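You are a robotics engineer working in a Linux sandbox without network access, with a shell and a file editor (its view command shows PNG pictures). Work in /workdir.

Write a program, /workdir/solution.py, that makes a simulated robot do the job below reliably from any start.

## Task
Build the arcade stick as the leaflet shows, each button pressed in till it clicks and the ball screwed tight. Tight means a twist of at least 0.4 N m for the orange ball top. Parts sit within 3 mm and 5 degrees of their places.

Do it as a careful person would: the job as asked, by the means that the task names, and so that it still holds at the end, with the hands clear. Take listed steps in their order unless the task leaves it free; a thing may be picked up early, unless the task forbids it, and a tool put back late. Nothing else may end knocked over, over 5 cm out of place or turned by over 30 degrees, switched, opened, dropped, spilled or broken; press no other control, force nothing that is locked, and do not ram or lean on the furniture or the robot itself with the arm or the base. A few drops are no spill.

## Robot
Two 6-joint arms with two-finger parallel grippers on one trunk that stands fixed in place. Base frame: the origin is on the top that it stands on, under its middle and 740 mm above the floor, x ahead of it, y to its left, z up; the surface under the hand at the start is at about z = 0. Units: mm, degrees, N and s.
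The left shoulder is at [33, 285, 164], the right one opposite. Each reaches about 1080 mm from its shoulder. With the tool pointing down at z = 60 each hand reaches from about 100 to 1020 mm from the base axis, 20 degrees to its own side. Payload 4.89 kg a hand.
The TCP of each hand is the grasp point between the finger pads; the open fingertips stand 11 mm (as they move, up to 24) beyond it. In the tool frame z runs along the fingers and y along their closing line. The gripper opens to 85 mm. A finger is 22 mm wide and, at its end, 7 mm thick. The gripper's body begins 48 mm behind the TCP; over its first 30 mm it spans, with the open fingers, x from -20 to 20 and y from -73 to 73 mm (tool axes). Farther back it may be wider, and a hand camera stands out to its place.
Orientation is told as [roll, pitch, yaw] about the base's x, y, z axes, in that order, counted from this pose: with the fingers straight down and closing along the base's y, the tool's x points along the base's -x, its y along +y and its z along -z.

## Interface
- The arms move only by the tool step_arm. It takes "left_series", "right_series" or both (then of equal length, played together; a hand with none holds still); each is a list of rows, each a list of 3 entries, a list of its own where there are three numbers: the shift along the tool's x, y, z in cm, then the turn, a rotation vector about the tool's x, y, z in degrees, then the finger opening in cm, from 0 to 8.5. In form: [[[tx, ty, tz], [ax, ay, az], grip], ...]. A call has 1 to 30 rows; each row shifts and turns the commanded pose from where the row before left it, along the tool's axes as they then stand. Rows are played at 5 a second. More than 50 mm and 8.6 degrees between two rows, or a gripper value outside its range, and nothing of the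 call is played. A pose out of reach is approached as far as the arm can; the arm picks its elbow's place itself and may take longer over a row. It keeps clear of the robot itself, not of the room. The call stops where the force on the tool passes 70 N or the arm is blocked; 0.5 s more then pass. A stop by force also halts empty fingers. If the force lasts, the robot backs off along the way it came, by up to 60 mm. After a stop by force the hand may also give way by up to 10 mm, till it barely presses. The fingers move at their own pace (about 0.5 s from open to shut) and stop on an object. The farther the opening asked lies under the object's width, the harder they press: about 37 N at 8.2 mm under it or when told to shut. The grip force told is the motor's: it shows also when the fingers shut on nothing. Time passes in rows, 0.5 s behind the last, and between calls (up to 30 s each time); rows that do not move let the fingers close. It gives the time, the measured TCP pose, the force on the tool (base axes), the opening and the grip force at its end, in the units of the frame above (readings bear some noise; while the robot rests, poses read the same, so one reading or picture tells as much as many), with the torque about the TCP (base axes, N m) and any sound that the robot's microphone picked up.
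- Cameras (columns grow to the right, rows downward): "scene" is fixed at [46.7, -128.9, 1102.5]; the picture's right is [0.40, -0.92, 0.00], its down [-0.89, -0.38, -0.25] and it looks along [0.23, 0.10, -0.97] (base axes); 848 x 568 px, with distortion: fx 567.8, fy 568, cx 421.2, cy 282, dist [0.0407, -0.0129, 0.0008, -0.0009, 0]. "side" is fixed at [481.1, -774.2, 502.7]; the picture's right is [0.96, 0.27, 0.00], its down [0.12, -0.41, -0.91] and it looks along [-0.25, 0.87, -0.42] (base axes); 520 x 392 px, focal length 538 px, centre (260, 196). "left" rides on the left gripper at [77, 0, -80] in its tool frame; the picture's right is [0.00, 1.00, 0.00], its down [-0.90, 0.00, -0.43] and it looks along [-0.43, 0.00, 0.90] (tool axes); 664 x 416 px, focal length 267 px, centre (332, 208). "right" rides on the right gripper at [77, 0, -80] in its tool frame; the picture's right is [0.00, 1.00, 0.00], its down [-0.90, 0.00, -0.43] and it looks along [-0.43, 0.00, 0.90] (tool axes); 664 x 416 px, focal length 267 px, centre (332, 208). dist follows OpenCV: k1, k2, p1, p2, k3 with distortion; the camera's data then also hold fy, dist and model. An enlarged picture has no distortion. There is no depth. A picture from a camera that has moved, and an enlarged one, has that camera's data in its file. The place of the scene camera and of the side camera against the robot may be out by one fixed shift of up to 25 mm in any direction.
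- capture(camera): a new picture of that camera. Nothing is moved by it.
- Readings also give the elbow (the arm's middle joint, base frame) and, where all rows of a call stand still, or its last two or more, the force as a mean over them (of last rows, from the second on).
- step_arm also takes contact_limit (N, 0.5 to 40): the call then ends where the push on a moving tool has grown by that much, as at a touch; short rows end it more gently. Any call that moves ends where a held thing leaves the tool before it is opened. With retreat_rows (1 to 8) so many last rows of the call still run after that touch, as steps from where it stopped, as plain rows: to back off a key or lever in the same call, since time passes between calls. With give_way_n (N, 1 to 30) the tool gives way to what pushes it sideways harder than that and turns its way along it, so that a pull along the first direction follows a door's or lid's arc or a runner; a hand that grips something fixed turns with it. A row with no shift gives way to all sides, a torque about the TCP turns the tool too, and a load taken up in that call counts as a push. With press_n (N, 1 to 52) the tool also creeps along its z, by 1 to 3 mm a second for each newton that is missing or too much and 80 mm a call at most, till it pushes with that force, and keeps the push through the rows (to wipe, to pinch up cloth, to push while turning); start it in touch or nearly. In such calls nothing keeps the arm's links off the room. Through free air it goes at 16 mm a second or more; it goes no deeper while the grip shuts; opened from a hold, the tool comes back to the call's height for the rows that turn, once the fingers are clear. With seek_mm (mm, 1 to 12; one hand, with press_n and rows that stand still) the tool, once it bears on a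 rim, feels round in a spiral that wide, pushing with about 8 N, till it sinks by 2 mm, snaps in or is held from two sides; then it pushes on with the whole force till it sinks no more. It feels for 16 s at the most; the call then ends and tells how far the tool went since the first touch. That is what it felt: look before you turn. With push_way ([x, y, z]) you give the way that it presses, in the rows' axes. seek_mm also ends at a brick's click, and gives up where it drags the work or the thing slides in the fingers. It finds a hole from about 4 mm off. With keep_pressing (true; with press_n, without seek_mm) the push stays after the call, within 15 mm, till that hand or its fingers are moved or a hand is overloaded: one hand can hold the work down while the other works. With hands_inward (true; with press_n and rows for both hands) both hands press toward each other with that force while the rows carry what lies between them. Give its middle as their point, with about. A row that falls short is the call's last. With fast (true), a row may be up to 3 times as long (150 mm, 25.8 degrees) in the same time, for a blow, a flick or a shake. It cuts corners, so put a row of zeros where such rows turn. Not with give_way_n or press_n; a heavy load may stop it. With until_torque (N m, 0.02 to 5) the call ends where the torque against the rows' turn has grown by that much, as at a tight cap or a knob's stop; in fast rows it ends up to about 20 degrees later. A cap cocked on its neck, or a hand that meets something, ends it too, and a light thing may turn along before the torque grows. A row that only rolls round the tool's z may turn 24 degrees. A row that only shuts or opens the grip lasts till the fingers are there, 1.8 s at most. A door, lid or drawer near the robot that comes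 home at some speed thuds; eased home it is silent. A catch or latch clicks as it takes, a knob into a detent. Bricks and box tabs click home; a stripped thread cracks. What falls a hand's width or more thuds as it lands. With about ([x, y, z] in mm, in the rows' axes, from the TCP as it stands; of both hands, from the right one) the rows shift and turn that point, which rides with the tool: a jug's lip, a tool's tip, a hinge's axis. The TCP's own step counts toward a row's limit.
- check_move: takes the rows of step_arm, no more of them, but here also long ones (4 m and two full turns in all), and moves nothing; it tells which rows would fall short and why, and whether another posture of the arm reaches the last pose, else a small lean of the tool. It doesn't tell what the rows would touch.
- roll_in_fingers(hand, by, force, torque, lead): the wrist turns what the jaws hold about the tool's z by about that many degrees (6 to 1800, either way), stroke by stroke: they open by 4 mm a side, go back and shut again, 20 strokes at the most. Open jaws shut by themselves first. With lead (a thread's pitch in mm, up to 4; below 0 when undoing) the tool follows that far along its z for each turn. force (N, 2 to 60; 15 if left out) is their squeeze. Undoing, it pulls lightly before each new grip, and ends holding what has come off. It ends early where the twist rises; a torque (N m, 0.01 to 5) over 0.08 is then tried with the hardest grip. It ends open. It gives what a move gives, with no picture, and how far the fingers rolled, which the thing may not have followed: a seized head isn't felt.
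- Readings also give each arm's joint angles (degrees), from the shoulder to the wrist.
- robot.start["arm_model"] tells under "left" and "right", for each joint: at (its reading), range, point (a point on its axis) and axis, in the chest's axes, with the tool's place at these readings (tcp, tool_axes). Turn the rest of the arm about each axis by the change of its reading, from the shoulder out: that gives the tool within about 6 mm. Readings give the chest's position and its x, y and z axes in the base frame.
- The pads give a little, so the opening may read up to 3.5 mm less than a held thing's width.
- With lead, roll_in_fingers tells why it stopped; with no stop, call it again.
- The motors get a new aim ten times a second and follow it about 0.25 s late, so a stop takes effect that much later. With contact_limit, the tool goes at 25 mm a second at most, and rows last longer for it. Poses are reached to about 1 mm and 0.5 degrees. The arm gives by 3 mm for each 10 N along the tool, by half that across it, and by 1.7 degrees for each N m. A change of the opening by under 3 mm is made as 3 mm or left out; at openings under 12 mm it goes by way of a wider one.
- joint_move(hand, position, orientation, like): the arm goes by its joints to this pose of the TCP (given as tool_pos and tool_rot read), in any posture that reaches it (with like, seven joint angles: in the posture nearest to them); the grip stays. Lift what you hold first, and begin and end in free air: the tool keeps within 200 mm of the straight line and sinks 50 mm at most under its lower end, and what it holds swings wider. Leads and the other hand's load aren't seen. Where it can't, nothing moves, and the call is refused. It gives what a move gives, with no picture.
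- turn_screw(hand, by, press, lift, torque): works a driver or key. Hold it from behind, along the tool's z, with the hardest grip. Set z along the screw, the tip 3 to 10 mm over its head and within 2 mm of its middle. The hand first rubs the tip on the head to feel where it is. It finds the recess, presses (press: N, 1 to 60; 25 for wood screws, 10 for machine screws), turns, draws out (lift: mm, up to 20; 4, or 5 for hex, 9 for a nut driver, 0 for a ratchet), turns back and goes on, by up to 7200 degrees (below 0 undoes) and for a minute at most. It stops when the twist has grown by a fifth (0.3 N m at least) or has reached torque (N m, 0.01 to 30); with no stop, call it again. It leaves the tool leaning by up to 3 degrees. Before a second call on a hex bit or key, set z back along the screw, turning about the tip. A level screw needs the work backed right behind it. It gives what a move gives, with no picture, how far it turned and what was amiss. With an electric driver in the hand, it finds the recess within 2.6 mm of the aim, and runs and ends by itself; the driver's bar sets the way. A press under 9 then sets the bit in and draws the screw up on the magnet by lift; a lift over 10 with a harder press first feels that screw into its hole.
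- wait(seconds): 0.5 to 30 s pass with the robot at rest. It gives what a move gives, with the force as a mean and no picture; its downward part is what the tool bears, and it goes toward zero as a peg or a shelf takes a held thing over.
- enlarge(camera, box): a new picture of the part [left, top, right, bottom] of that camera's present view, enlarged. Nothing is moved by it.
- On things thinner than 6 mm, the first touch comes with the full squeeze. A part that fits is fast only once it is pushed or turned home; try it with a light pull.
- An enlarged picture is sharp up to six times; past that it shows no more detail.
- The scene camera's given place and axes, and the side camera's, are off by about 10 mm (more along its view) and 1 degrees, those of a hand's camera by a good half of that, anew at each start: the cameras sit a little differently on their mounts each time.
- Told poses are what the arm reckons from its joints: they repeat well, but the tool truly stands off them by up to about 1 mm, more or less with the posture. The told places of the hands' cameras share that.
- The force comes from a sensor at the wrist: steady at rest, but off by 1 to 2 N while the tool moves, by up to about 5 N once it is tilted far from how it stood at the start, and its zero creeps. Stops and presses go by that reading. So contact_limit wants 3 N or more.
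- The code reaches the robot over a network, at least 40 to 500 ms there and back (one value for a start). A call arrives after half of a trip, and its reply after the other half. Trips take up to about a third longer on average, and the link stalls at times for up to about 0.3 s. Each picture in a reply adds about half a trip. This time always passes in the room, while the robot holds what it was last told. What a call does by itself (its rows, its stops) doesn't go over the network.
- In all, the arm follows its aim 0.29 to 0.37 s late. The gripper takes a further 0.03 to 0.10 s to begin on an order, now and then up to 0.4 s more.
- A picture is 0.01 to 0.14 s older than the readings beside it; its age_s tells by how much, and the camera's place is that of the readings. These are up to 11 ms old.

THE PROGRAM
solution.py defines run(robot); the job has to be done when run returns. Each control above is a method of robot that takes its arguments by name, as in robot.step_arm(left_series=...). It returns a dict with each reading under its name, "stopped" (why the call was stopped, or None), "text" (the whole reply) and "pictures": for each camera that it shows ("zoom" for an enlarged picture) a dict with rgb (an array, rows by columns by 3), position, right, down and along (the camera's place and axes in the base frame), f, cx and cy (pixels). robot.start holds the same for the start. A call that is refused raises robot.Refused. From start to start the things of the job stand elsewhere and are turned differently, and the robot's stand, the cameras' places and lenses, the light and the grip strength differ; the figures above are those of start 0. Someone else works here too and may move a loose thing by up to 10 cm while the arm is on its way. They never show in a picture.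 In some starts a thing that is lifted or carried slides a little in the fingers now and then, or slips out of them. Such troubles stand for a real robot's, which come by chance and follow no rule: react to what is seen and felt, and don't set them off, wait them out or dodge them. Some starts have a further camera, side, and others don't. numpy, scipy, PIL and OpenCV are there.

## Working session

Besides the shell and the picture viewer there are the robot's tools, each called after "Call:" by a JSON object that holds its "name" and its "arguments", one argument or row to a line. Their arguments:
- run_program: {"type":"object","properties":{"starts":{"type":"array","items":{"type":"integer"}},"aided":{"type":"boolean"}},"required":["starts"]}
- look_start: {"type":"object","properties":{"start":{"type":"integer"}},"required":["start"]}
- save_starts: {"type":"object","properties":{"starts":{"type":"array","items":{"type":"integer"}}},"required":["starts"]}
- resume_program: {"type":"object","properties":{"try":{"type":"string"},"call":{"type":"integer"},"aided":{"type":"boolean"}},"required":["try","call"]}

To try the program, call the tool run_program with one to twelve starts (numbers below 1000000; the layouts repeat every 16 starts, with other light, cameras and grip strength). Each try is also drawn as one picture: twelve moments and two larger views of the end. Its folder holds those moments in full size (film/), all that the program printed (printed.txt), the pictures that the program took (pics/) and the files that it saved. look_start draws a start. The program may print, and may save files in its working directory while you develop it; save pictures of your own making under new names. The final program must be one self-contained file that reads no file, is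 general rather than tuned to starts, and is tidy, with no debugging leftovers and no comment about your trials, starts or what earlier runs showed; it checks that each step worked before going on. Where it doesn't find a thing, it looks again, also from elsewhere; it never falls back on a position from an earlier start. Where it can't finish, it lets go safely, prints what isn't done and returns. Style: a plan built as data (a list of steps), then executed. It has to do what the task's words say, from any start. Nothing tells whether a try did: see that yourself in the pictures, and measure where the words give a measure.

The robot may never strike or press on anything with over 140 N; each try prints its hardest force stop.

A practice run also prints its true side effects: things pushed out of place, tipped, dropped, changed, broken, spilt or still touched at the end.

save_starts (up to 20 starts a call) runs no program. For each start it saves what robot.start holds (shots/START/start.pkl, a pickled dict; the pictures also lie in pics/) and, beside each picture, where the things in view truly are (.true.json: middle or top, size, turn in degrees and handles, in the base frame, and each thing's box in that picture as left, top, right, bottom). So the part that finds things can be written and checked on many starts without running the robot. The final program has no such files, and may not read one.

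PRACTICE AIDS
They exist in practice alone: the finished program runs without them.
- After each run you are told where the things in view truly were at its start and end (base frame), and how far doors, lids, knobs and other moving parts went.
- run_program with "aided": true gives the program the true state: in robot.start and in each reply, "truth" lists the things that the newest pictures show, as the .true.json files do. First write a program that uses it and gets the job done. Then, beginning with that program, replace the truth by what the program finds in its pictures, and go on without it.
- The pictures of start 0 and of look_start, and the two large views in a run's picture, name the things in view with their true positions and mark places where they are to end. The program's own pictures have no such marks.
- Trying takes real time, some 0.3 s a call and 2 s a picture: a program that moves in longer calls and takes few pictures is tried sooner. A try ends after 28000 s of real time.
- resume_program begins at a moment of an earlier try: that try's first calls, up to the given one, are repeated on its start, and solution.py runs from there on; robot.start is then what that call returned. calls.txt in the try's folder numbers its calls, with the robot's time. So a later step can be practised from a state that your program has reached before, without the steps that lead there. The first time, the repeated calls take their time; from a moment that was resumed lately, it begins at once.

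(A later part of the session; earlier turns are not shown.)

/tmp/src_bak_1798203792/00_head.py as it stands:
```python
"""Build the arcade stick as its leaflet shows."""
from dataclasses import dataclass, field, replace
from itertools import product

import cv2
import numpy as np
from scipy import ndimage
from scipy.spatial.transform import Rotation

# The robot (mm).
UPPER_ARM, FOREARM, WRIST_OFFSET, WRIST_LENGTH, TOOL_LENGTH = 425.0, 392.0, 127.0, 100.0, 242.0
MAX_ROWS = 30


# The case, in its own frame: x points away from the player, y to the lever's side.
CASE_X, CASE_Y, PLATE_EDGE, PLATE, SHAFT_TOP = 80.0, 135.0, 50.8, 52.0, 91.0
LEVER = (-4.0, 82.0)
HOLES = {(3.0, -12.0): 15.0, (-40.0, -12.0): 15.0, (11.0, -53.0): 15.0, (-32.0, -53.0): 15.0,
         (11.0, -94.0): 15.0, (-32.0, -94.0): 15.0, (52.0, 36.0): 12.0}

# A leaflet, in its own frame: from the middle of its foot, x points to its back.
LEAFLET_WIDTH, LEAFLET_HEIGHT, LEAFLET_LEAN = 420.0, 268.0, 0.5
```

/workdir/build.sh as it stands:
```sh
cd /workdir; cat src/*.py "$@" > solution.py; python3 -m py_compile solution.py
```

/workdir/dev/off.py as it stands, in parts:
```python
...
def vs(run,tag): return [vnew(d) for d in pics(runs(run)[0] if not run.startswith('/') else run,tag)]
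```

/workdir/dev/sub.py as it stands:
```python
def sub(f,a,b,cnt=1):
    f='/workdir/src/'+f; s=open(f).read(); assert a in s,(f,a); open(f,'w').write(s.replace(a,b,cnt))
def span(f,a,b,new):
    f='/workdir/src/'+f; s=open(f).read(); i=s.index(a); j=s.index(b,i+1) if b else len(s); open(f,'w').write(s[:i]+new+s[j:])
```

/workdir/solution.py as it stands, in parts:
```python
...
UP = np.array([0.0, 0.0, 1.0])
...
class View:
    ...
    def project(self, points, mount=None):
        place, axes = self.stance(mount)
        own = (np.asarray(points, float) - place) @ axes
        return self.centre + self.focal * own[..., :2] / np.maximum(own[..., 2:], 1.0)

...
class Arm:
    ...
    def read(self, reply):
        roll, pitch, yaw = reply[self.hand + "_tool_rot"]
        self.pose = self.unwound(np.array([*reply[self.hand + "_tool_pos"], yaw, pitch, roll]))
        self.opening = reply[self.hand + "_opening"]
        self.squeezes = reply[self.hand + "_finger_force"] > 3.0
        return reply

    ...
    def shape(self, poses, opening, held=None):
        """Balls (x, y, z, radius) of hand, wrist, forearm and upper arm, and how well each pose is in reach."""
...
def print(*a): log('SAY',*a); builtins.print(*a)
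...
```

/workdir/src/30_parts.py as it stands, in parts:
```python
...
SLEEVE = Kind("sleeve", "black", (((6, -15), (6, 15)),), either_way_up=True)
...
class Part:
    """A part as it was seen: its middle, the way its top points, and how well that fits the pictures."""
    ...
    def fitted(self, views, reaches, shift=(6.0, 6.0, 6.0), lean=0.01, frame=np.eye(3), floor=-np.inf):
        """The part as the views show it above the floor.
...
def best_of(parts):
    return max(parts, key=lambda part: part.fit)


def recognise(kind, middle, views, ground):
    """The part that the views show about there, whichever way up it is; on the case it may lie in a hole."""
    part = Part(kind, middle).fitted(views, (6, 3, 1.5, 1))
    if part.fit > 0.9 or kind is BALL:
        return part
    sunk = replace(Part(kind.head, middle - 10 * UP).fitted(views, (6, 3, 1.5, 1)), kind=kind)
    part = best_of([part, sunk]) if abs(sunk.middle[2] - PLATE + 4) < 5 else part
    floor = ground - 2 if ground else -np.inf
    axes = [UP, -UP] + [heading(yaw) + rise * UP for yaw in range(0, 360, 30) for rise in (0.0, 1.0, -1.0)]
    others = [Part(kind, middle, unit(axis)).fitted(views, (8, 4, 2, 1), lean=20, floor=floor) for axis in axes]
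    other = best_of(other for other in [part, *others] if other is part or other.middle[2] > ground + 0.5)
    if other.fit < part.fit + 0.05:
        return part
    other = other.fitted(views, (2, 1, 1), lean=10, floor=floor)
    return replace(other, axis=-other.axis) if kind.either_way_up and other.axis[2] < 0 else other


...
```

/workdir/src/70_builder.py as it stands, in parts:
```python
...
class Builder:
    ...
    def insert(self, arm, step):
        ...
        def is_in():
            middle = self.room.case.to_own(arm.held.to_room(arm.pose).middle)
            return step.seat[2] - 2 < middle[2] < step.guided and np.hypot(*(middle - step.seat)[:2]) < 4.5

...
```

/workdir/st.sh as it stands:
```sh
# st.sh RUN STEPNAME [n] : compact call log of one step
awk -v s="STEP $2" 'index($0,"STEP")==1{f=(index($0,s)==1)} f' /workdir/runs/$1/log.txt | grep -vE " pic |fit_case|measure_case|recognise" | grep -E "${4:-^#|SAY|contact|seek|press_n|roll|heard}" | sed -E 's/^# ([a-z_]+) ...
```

```bash
cd /workdir && for r in 034_start102 039_start122 042_start140 034_start110; do echo == $r; grep -vE " pic |fit_case|measure_case|recognise" runs/$r/log.txt | grep -B14 -m1 "slipped out" | sed -E 's/^# ([a-z_]+) .*-> (None )?/\1 /; s/ Tz [-0-9.]+//; s/, /,/g' | cut -c1-200; done
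```

```text
== 034_start102
  457 r step 16 t 696.4 [362.7,285.1,88.6] [-0.4,-27.0,165.5] F [-0.8,0.6,-0.6] op 84.9 0.0
  460 r step 27 t 704.2 [120.1,-119.3,689.8] [0.0,-0.2,10.0] F [-0.4,-0.4,-0.4] op 84.9 0.1
find_flat <ball top [314.2 298.4  16.4] ax[  0   0 100] fit0.95> 
inspect <ball top [314.2 298.4  16.4] ax[  0   0 100] fit0.95> 
  461 r step 1 t 706.6 [120.3,-119.1,689.7] [0.0,-0.1,10.1] F [-0.1,-0.3,-0.4] op 48.9 0.0
  463 r step 23 t 712.9 [314.3,297.2,134.9] [-0.1,-0.1,-60.3] F [-0.3,-0.9,0.0] op 48.9 0.0
  464 r step 3 contact_limit=8 t 716.8 [314.4,298.3,64.2] [-0.2,-0.1,-59.7] F [0.1,-0.7,-0.1] op 48.9 0.0
approach <right yaw-60 p0 turn0> 
  466 r step 1 t 718.8 [314.0,298.1,55.3] [0.0,0.4,-60.2] F [-0.1,-1.2,-0.6] op 48.9 0.0
  467 r step 4 contact_limit=5 t 721.0 [314.4,298.2,29.7] [0.2,-0.4,-60.2] F [0.0,-0.6,-0.1] op 48.9 0.0
  468 r step 1 t 723.2 [314.5,298.2,29.8] [0.2,-0.3,-60.2] F [-0.2,-0.6,-0.3] op 33.9 20.2
  469 r step 4 t 725.4 [314.2,298.0,154.6] [0.2,-0.3,-60.2] F [-0.2,-0.9,-0.7] op 26.4 0.0 heard: thud stopped in row 4 (right hand): the held thing left the tool; the commanded pose is now the measur
pick <right yaw-60 p0 turn0> <ball top [ 0.3  0.  13.4] ax[  -1    0 -100] fit0.96>
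  471 r step 10 t 729.0 [246.0,67.0,155.0] [-0.1,-0.1,-0.3] F [-0.4,-0.4,-0.1] op 26.4 0.1
SAY ball top: the ball top slipped out of the fingers
== 039_start122
find_flat <ball top [104.2 154.6  17.7] ax[85 52 12] fit0.99> 
inspect <ball top [104.2 154.6  17.7] ax[85 52 12] fit0.99> 
  545 r step 1 t 768.5 [119.4,-120.8,690.2] [-0.1,-0.1,9.8] F [0.6,-1.3,-0.2] op 49.3 0.0
  547 r step 30 t 775.7 [117.0,164.3,135.1] [0.1,-20.2,-148.4] F [0.8,0.1,-1.2] op 49.3 0.0
  548 r step 3 contact_limit=8 t 779.4 [117.4,164.2,63.4] [-0.3,-20.0,-148.3] F [0.8,0.4,-0.4] op 49.3 0.0
approach <right yaw212 p-20 turn83> 
  550 r step 1 t 780.9 [116.1,160.5,53.9] [-0.3,-20.0,-148.3] F [0.2,0.2,-0.6] op 49.3 0.1
  551 r step 4 contact_limit=5 t 782.8 [108.3,157.2,30.5] [0.4,-19.8,-149.0] F [1.0,-0.3,-0.8] op 49.3 0.0
  552 r step 1 t 784.7 [108.2,157.1,30.7] [0.4,-19.8,-149.0] F [1.0,0.1,-1.1] op 33.7 34.2
  553 r step 4 t 786.4 [107.9,156.8,154.9] [0.4,-19.7,-149.0] F [0.6,0.4,-2.0] op 33.7 33.6
pick <right yaw212 p-20 turn83> <ball top [-0.1  0.  13.9] ax[ 89  -1 -45] fit0.79>
  555 r step 30 t 791.2 [65.9,154.0,154.7] [0.6,17.5,116.1] F [1.2,-1.4,-0.8] op 26.9 0.1 heard: thud stopped in row 18 (right hand): the held thing left the tool; the commanded pose is now the measur
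SAY ball top: the right arm was stopped on its way
  557 r step 19 t 796.1 [297.5,68.0,154.7] [0.0,0.1,0.1] F [0.3,-0.5,-0.8] op 26.9 0.0 heard: thud,thud
SAY ball top: the ball top slipped out of the fingers
== 042_start140
  458 r step 1 t 563.2 [118.3,-119.9,689.2] [-0.2,-0.2,9.9] F [-0.2,0.2,0.2] op 48.6 0.2
  460 r step 26 t 569.4 [301.2,428.3,136.0] [0.1,15.2,-44.7] F [0.1,0.0,-0.6] op 48.6 0.1
  461 r step 3 contact_limit=8 t 573.1 [303.2,427.5,63.9] [-0.1,14.7,-45.2] F [0.6,0.5,0.2] op 48.6 0.0
approach <right yaw-45 p15 turn0> 
  463 r step 1 t 574.4 [300.1,429.2,53.4] [0.0,15.2,-45.2] F [0.4,-0.2,0.1] op 48.6 0.2
  464 r step 4 contact_limit=5 t 576.2 [297.0,435.7,29.9] [0.1,15.2,-44.7] F [0.3,0.5,-0.3] op 48.6 0.0
  465 r step 1 t 578.0 [297.0,435.7,30.0] [0.1,15.2,-44.7] F [0.6,-0.1,-0.1] op 33.4 21.5
  466 r step 4 t 579.6 [296.1,436.0,154.8] [0.1,15.2,-44.7] F [0.6,0.3,-0.7] op 33.4 20.9
pick <right yaw-45 p15 turn0> <ball top [-0.2  0.  13.9] ax[ 26   0 -97] fit0.96>
  468 r step 8 t 582.2 [390.5,431.5,155.3] [0.0,15.1,-89.8] F [0.2,0.3,-0.2] op 33.4 21.4
check_hold <ball top [-0.2 -0.3 13.2] ax[ 26   0 -97] fit0.78>
  470 r step 12 contact_limit=5 t 587.0 [390.4,431.9,53.7] [0.1,14.5,-90.2] F [0.7,0.5,0.4] op 26.2 0.1 stopped in row 11 (right hand): the held thing left the tool; the commanded pose is now the meas
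  471 r step 3 t 588.4 [390.3,432.0,155.4] [0.2,14.5,-90.2] F [0.3,0.1,-0.6] op 26.2 0.0
  473 r step 4 t 590.1 [360.4,401.8,154.7] [0.0,15.0,-90.3] F [0.0,0.0,-1.1] op 26.2 0.2
SAY ball top: the ball top slipped out of the fingers
== 034_start110
inspect <blue button [ 259.1 -287.    15. ] ax[  0   0 100] fit0.99> 
  312 r step 20 t 376.9 [117.0,-120.9,688.6] [0.0,-0.5,10.3] F [0.2,-0.9,-0.6] op 85.2 0.1
  313 l step 1 t 378.1 [120.9,117.6,690.8] [0.5,-0.1,-10.0] F [0.1,-0.2,0.1] op 47.2 0.1
  315 l step 23 t 384.0 [259.4,-287.8,134.7] [0.2,0.0,-0.2] F [-0.6,0.4,0.1] op 47.2 0.2
  316 l step 2 contact_limit=8 t 387.4 [258.9,-287.0,70.1] [-0.2,-0.2,0.3] F [-0.2,0.2,0.5] op 47.2 0.0
approach <left yaw0 p0 turn0> 
  318 l step 1 t 388.8 [259.9,-286.6,60.6] [-0.1,0.4,-0.2] F [-0.1,-0.1,0.6] op 47.2 0.1
  319 l step 4 contact_limit=5 t 390.7 [259.5,-286.7,35.4] [-0.1,-0.3,-0.1] F [-0.4,0.2,-0.4] op 47.2 0.1
  320 l step 1 t 392.6 [259.6,-286.7,35.2] [-0.1,-0.3,-0.1] F [-0.4,0.4,-0.1] op 32.4 34.1
  321 l step 4 t 394.2 [259.8,-286.8,154.5] [-0.1,-0.3,-0.1] F [-0.1,0.1,-1.1] op 32.4 33.6
pick <left yaw0 p0 turn0> <blue button [-0.   0.  20.2] ax[  -1    0 -100] fit0.99>
  323 l step 8 t 396.2 [265.1,-171.2,154.5] [-0.2,0.3,0.3] F [0.0,0.3,-0.2] op 25.6 0.2 heard: thud stopped in row 6 (left hand): the held thing left the tool; the commanded pose is now the measured o
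SAY blue button: the left arm was stopped on its way
  325 l step 4 t 398.1 [267.9,-110.0,155.2] [0.1,-0.1,-0.2] F [-0.4,-0.4,-0.3] op 25.6 0.0
SAY blue button: the blue button slipped out of the fingers
```

```bash
cd /workdir && python3 - <<'E'
exec(open('dev/sub.py').read())
sub('30_parts.py','''    part = Part(kind, middle).fitted(views, (6, 3, 1.5, 1))
    if part.fit > 0.9''','''    part = Part(kind, middle).fitted(views, (6, 3, 1.5, 1))
    if part.bottom < 0:  # in the table: the outline has caught an inner edge
        part = best_of([part, replace(part, middle=part.middle - part.bottom * UP).fitted(views, (1.5, 1))])
    if part.fit > 0.9''')
sub('70_builder.py','step.seat[2] - 2 < middle[2] < step.guided','step.seat[2] - 4 < middle[2] < step.guided')
E
cat > /tmp/sl.py <<'E'
exec(open('/workdir/dev/off.py').read())
for s,m in ((127,(97,201.4)),(128,(426.9,174)),(129,(177.9,-97.4)),(138,(151.6,93.6)),(143,(97.9,201)),(131,(440.8,183.5)),(124,(429.4,183.1))):
    V=[v for v in vs(f'042_start{s}','inspectZ sleeve')]
    V=[v for v in V if np.linalg.norm(v.project(np.array([*m,15.]))-np.array(v.free.shape[::-1])/2)<120][:2]
    for z in (12,15,19):
        p=recognise(SLEEVE,np.array([m[0]+1,m[1]-1,z]),V,0)
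        print(s,z,p.middle,p.axis,'%.2f'%p.fit)
E
python3 /tmp/sl.py; ./build.sh; awk 'length>120' solution.py | wc -l; wc -l solution.py
```

```text
127 12 [ 97.06 201.35  15.2 ] [0. 0. 1.] 1.00
127 15 [ 97.06 201.35  15.2 ] [0. 0. 1.] 1.00
127 19 [ 97.06 201.35  15.2 ] [0. 0. 1.] 1.00
128 12 [426.85 173.85  14.87] [-0.  0.  1.] 1.00
128 15 [426.85 173.85  14.87] [ 0. -0.  1.] 1.00
128 19 [426.85 173.85  14.87] [ 0. -0.  1.] 1.00
129 12 [177.91 -97.46  15.07] [0. 0. 1.] 1.00
129 15 [177.91 -97.46  15.07] [0. 0. 1.] 1.00
129 19 [177.91 -97.46  15.07] [0. 0. 1.] 1.00
138 12 [151.6   93.64  15.51] [-0.  0.  1.] 0.99
138 15 [151.6   93.64  15.51] [-0.  0.  1.] 0.99
138 19 [151.6   93.64  15.51] [-0.  0.  1.] 0.99
143 12 [ 97.92 201.07  15.26] [-0.  0.  1.] 1.00
143 15 [ 97.92 201.07  15.26] [-0.  0.  1.] 1.00
143 19 [ 97.92 201.07  15.26] [-0.  0.  1.] 1.00
131 12 [440.84 183.46  14.5 ] [-0.  0.  1.] 0.93
131 15 [440.84 183.46  14.47] [-0.  0.  1.] 0.91
131 19 [440.85 183.44  14.63] [-0.  0.  1.] 0.97
124 12 [429.41 183.07  15.16] [0. 0. 1.] 1.00
124 15 [429.41 183.07  15.17] [0. 0. 1.] 1.00
124 19 [429.4  183.07  15.17] [0. 0. 1.] 1.00
0
1616 solution.py
```

```bash
cd /workdir && cat src/00_head.py src/10_geometry.py src/45_room.py src/50_mover.py
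```

```text
"""Build the arcade stick as its leaflet shows."""
from collections import deque
from dataclasses import dataclass, field, replace
from itertools import cycle, islice, product

import cv2
import numpy as np
from scipy import ndimage
from scipy.spatial.transform import Rotation

# The robot (mm).
UPPER_ARM, FOREARM, WRIST_OFFSET, WRIST_LENGTH, TOOL_LENGTH = 425.0, 392.0, 127.0, 100.0, 242.0
FINGER_WIDTH, WIDE_OPEN, PAD_GIVE = 22.0, 85.0, 0.4
MAX_ROWS = 30
SMALL_THINGS = 45.0  # the height of what lies about on the table
CRUISE, OVER_ALL = 135.0, 335.0  # heights at which the fingers clear the case, and the leaflets too

# The case, in its own frame: x points away from the player, y to the lever's side.
CASE_X, CASE_Y, PLATE_EDGE, PLATE, SHAFT_TOP = 80.0, 135.0, 50.8, 52.0, 91.0
LEVER, LEVER_HOLE, THREAD_LEAD = (-4.0, 82.0), 11.0, 1.0
HOLES = {(3.0, -12.0): 15.0, (-40.0, -12.0): 15.0, (11.0, -53.0): 15.0, (-32.0, -53.0): 15.0,
         (11.0, -94.0): 15.0, (-32.0, -94.0): 15.0, (52.0, 36.0): 12.0}

# A leaflet, in its own frame: from the middle of its foot, x points to its back.
LEAFLET_WIDTH, LEAFLET_HEIGHT, LEAFLET_LEAN = 420.0, 268.0, 0.5


# ---------------------------------------------------------------- geometry
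# A pose is [x, y, z, yaw, pitch, roll] of a tool, in mm and degrees.

UP = np.array([0.0, 0.0, 1.0])
FINGERS_DOWN = np.diag([-1.0, 1.0, -1.0])


class Trouble(Exception):
    """A step went wrong in a way that another attempt may mend."""


def unit(v):
    v = np.asarray(v, float)
    return v / np.maximum(np.linalg.norm(v, axis=-1, keepdims=True), 1e-9)


def wrap(angle):
    return (angle + 180.0) % 360.0 - 180.0


def heading(yaw):
    return np.array([np.cos(np.radians(yaw)), np.sin(np.radians(yaw)), 0.0])


SPOKES = np.array([heading(angle)[:2] for angle in range(0, 360, 6)])


def angle_between(a, b):
    return float(np.degrees(np.arccos(np.clip(unit(a) @ unit(b), -1, 1))))


def turned(rotvec):
    return Rotation.from_rotvec(rotvec, degrees=True).as_matrix()


def axes_of(pose):
    """The tool's axes as the columns of a matrix, for one pose or many."""
    angles = np.asarray(pose, float)[..., 3:]
    return Rotation.from_euler("ZYX", angles, degrees=True).as_matrix() @ FINGERS_DOWN


def pose_with(point, in_tool, yaw, pitch=0.0):
    """The pose that brings a point of the tool frame to a point of the room."""
    pose = np.array([0.0, 0.0, 0.0, yaw, pitch, 0.0])
    pose[:3] = np.asarray(point, float) - axes_of(pose) @ in_tool
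    return pose


def raised(pose, by):
    return pose + [0, 0, by, 0, 0, 0]


def at_height(pose, z):
    return raised(pose, z - pose[2])


def backed(pose, by):
    """The pose drawn back along its fingers."""
    return pose - [*(by * axes_of(pose)[:, 2]), 0, 0, 0]


def between(a, b, mm, degrees):
    """Poses from a (left out) to b, no more than these steps apart."""
    count = max(np.linalg.norm(b[:3] - a[:3]) / mm, np.abs(b[3:] - a[3:]).sum() / degrees, 1)
    return np.linspace(a, b, int(np.ceil(count)) + 1)[1:]


def along(poses, mm, degrees):
    return np.vstack([between(a, b, mm, degrees) for a, b in zip(poses, poses[1:])])


def circling(pose, depth, drop=0.4, radii=(1.0, 1.6)):
    """Poses that sink from this one in small circles, by drop for each turn."""
    return [raised(pose, -drop * eighth / 8) + [*(radii[eighth // 8 % len(radii)] * heading(45 * eighth)), 0, 0, 0]
            for eighth in range(int(8 * depth / drop))]


def box_distance(points, low, high):
    out = np.maximum(np.asarray(low) - points, points - np.asarray(high))
    return np.linalg.norm(np.maximum(out, 0), axis=-1) + np.minimum(out.max(axis=-1), 0)


def rod_distance(points, a, b, radius):
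    a, way = np.asarray(a, float), np.subtract(b, a)
    share = np.clip((points - a) @ way / (way @ way), 0, 1)
    return np.linalg.norm(points - a - share[..., None] * way, axis=-1) - radius


def ball_gap(a, b):
    """The least gap between two sets of balls (x, y, z, radius), for each pose."""
    apart = np.linalg.norm(a[:, :, None, :3] - b[:, None, :, :3], axis=3)
    return (apart - a[:, :, None, 3] - b[:, None, :, 3]).min(axis=(1, 2))


def crossing(rays):
    """The point nearest to all the rays, each given by two of its points."""
    across = [np.eye(3) - np.outer(unit(b - a), unit(b - a)) for a, b in rays]
    return np.linalg.lstsq(sum(across), sum(m @ a for m, (a, _) in zip(across, rays)), rcond=None)[0]


@dataclass
class Placed:
    """A frame that stands on the table, turned about the vertical."""
    x: float
    y: float
    yaw: float
    z: float = 0.0

    def to_room(self, points):
        return np.asarray(points, float) @ turned(UP * self.yaw).T + [self.x, self.y, self.z]

    def to_own(self, points):
        return (np.asarray(points, float) - [self.x, self.y, self.z]) @ turned(UP * self.yaw)


# ---------------------------------------------------------------- the room

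class Room:
    """What is known to stand where, and how far a point is from it."""

    def __init__(self, arms):
        self.bases = [arm.base for arm in arms]
        self.fitted, self.dropped = [], set()
        self.case, self.leaflets = None, []
        self.nearest_walls = 680.0, max(base[1] for base in self.bases) + 115
        balls = np.vstack([part[0] for arm in arms for part in arm.shape(arm.pose[None], arm.opening)[:4]])
        filled = (balls[:, :2] + balls[:, 3:]).max(axis=0)  # no wall stands where the arms already are
        self.far_wall, self.left_wall = np.maximum(self.nearest_walls, filled + 12)

    def furnish(self, case, views):
        self.case = case
        self.far_wall, self.left_wall = np.maximum(spot_table_ends(views), self.nearest_walls)
        self.leaflets = spot_leaflets(views, self.far_wall)

    def distance(self, points):
        x, y, z = np.moveaxis(points, -1, 0)
        gaps = [self.left_wall - y, self.far_wall - x,
                box_distance(points, (-105, -28, 0), (72, 28, 104)),
                rod_distance(points, (0, 0, 0), (0, 0, 20), 56),
                rod_distance(points, (0, 0, 100), (-150, 0, 780), 26),
                box_distance(points, (-200, -75, 750), (-50, 75, 900))]
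        if self.case is None:
            return np.min(gaps + [np.maximum(z - LEAFLET_HEIGHT, 300 - x), z - SHAFT_TOP], axis=0)
        for leaflet in self.leaflets:
            back, side, _ = np.moveaxis(leaflet.to_own(points), -1, 0)
            face = (LEAFLET_LEAN * z - back) / np.hypot(1, LEAFLET_LEAN)
            out = np.stack([np.maximum(face, z - LEAFLET_HEIGHT), np.abs(side) - LEAFLET_WIDTH / 2])
            gaps.append(np.linalg.norm(np.maximum(out, 0), axis=0) + np.minimum(out.max(axis=0), 0))
        own = self.case.to_own(points)
        gaps.append(box_distance(own, (-CASE_X, -CASE_Y, 0), (CASE_X, CASE_Y, PLATE)))
        gaps.append(rod_distance(own, (*LEVER, PLATE), (*LEVER, SHAFT_TOP - 6), 6))
        return np.min(gaps, axis=0)

    def gap(self, balls, floor):
        """For each set of balls (x, y, z, radius): its least distance from the room and from a level floor."""
        return (np.minimum(self.distance(balls[..., :3]), balls[..., 2] - floor) - balls[..., 3]).min(axis=1)

    def ground(self, point):
        """The height of what lies under a point: the case's plate or the table."""
        return PLATE if (np.abs(self.case.to_own(point)[:2]) < (CASE_X, CASE_Y)).all() else 0.0

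    def in_sight(self, eye, point):
        """Whether nothing known stands between the two."""
        ray = np.linspace(eye, point + 20 * unit(eye - point), 40)
        feet = [rod_distance(ray, base * (1, 1, 0), base, 78) for base in self.bases]
        return min(self.distance(ray).min(), np.min(feet)) > -5

    def fixed_parts(self):
        """The shaft, and the heads of the parts that have been built in."""
        seated = [(SHAFT, (*LEVER, PLATE)), *self.fitted]
        return [Part(kind if kind is SHAFT else kind.head, self.case.to_room(seat)) for kind, seat in seated]

    def is_fitted(self, point):
        """Whether a part has already been built in there."""
        return any(np.linalg.norm(self.case.to_own(point) - seat) < 8 for _, seat in self.fitted)

    def sightings(self, kind, views):
        """Where a loose part of this kind seems to be, each place with a measure of doubt.

        A part that has been dropped on the case would be in the way, so it comes first.
        """
        for view in views:
            eye, axes = view.stance()
            for pixel, area, bare in blobs(view, kind, self.fixed_parts()):
                point = view.onto(pixel, PLATE + 12)
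                on_case = bool(self.ground(point))
                point = point if on_case else view.onto(pixel, 18.0)
                odd = abs(np.log(area / view.scale(point) ** 2 * (unit(point - eye) @ axes[:, 2]) / kind.area))
                away = np.hypot(point[0] - self.case.x, point[1] - self.case.y)
                if (odd < 0.9 and point[0] > -70 and (bare > 0.5 or on_case)
                        and angle_between(eye - point, UP) < 58 and self.in_sight(eye, point)):
                    yield odd + (-0.3 if on_case and kind in self.dropped else 1 - bare + away / 600), point

    def free_spots(self, views, near):
        """Bare places on the table that the views show: first the near ones with room all round them."""
        wood, count = from_above(views, "wood", 0.0)
        bare = ndimage.distance_transform_edt((wood > 0.6) & (count > 0))[::5, ::5] * CELL
        spots = np.column_stack([GRID[::5, ::5][bare > 35], np.zeros((bare > 35).sum())])
        room = np.min([self.distance(spots + 120 * UP), spots[:, 0] - 100]
                      + [np.linalg.norm((spots - base)[:, :2], axis=1) - 160 for base in self.bases], axis=0)
        cost = np.linalg.norm(spots - near, axis=1) - 5 * np.minimum(bare[bare > 35], 65) - 3 * np.minimum(room, 130)
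        spots = spots[cost.argsort()]
        while len(spots):
            yield spots[0]
            spots = spots[np.linalg.norm(spots - spots[0], axis=1) > 35]


class Mover:
    """Picks poses and routes that keep both arms clear of the room and of each other."""

    MARGIN, UNFELT = 14.0, 10.0  # room to spare, and more of it for the links, whose touch no sensor feels

    def __init__(self, robot):
        self.arms = [Arm(robot, "right"), Arm(robot, "left")]
        self.active = self.arms[0]
        self.room = Room(self.arms)

    def other(self, arm):
        return self.arms[1 - self.arms.index(arm)]

    def gaps(self, arm, poses, opening=None, passing=False):
        """The room to spare in each pose: to work in, with the other arm parked, or to pass through now."""
        hand, wrists, forearm, trunk, slack = arm.shape(np.atleast_2d(poses), opening or arm.opening, arm.held)
        links = np.concatenate([wrists, forearm, trunk[:, 7:]], axis=1)
        lift = (0, 0, 16, 0) * (hand[..., 3:] < 20)  # fingers are meant to come close to what lies below
        other = self.other(arm)
        fixed = other.shape((other.pose if passing else other.park)[None], other.opening)
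        gaps = [self.room.gap(hand + lift, 0.0), self.room.gap(links, SMALL_THINGS) - self.UNFELT,
                ball_gap(np.concatenate([hand, links], axis=1), np.concatenate(fixed[:4], axis=1)),
                ball_gap(hand, forearm), ball_gap(np.concatenate([hand, wrists[:, :1]], axis=1), trunk)]
        return np.where(slack > (0 if passing else 5), np.min(gaps, axis=0), -1000.0)

    def routes(self, arm, goal):
        start = arm.pose
        low = max(start[2], goal[2], CRUISE + 20 * bool(arm.held))
        for z in [low] + [z for z in (170, 220, 330, 420) if z > low]:
            if z < 450:
                yield [at_height(start, z), at_height(goal, z), goal]
        first, last = (at_height(pose, max(pose[2], 160)) for pose in (start, goal))
        yield [first, last, goal]
        hubs = [np.array([x, y, z, (start[3] + goal[3]) / 2, 0, 0]) for x in (250, 350, 450, 550)
                for y in range(-300, 301, 100) for z in (170, 340, 480, 620)]
        for hub in sorted(hubs, key=lambda h: np.linalg.norm(h - first) + np.linalg.norm(h - last)):
            yield [first, hub, last, goal]

    def route(self, arm, goal, then=()):
        """A clear way to the goal, from where the arm can also reach the further poses; or None."""
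        here, there = self.gaps(arm, [arm.pose, goal], passing=True)
        if there < -8:
            return None
        for margin in (self.MARGIN, 3.0):
            need = max(min(margin, here - 1, there - 1), -15)
            clear = list(islice((route for route in self.routes(arm, goal) if self.gaps(
                arm, along([arm.pose, *route], 15, 6), passing=True).min() >= need), 4))
            if clear:
                return next((route for route in clear if arm.can_reach([*route, *then])), None)
        return None

    def take_turn(self, arm):
        """Park the other arm, so that this one has the table to itself."""
        other = self.other(arm)
        if np.linalg.norm(other.pose[:3] - other.park[:3]) > 20 and not self.try_go(other, other.park):
            raise Trouble(f"the {other.hand} arm has no clear way")
        self.active = arm

    def try_go(self, arm, goal, then=()):
        """Go there if there is a clear way; out of a tight place, first go back the way the arm came."""
        route = self.route(arm, goal, then)
        while not route and arm.trail and not self.route(arm, arm.park):
            self.follow(arm, arm.trail.pop()[::-1])
            route = self.route(arm, goal, then)
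        if route:
            arm.trail.append([arm.pose, *route])
            self.follow(arm, route)
        return route is not None

    @staticmethod
    def follow(arm, route):
        if arm.move(*route)["stopped"]:
            raise Trouble(f"the {arm.hand} arm was stopped on its way")

    def rise(self, arm, z=CRUISE):
        """Lift the hand straight up to this height, as far as there is room."""
        if arm.pose[2] < z - 2:
            poses = [arm.pose, *between(arm.pose, at_height(arm.pose, z), 10, 1)]
            gaps = self.gaps(arm, poses, passing=True)
            arm.move(poses[np.logical_and.accumulate(gaps >= min(gaps[0] - 2, -8)).sum() - 1])
```

```bash
cd /workdir && sed -i 's/# in the table: the outline has caught an inner edge/# nothing reaches into the table: the outline lies on an inner edge/' src/30_parts.py && ./build.sh && awk 'length>120' solution.py | wc -l && grep -nE "open\(|pickle|truth|imwrite|spy" solution.py; md5sum solution.py; cp solution.py /tmp/final_a.py
```

```text
0
77fa07cbcb9fea9c6f7784f539b0fb79  solution.py
```

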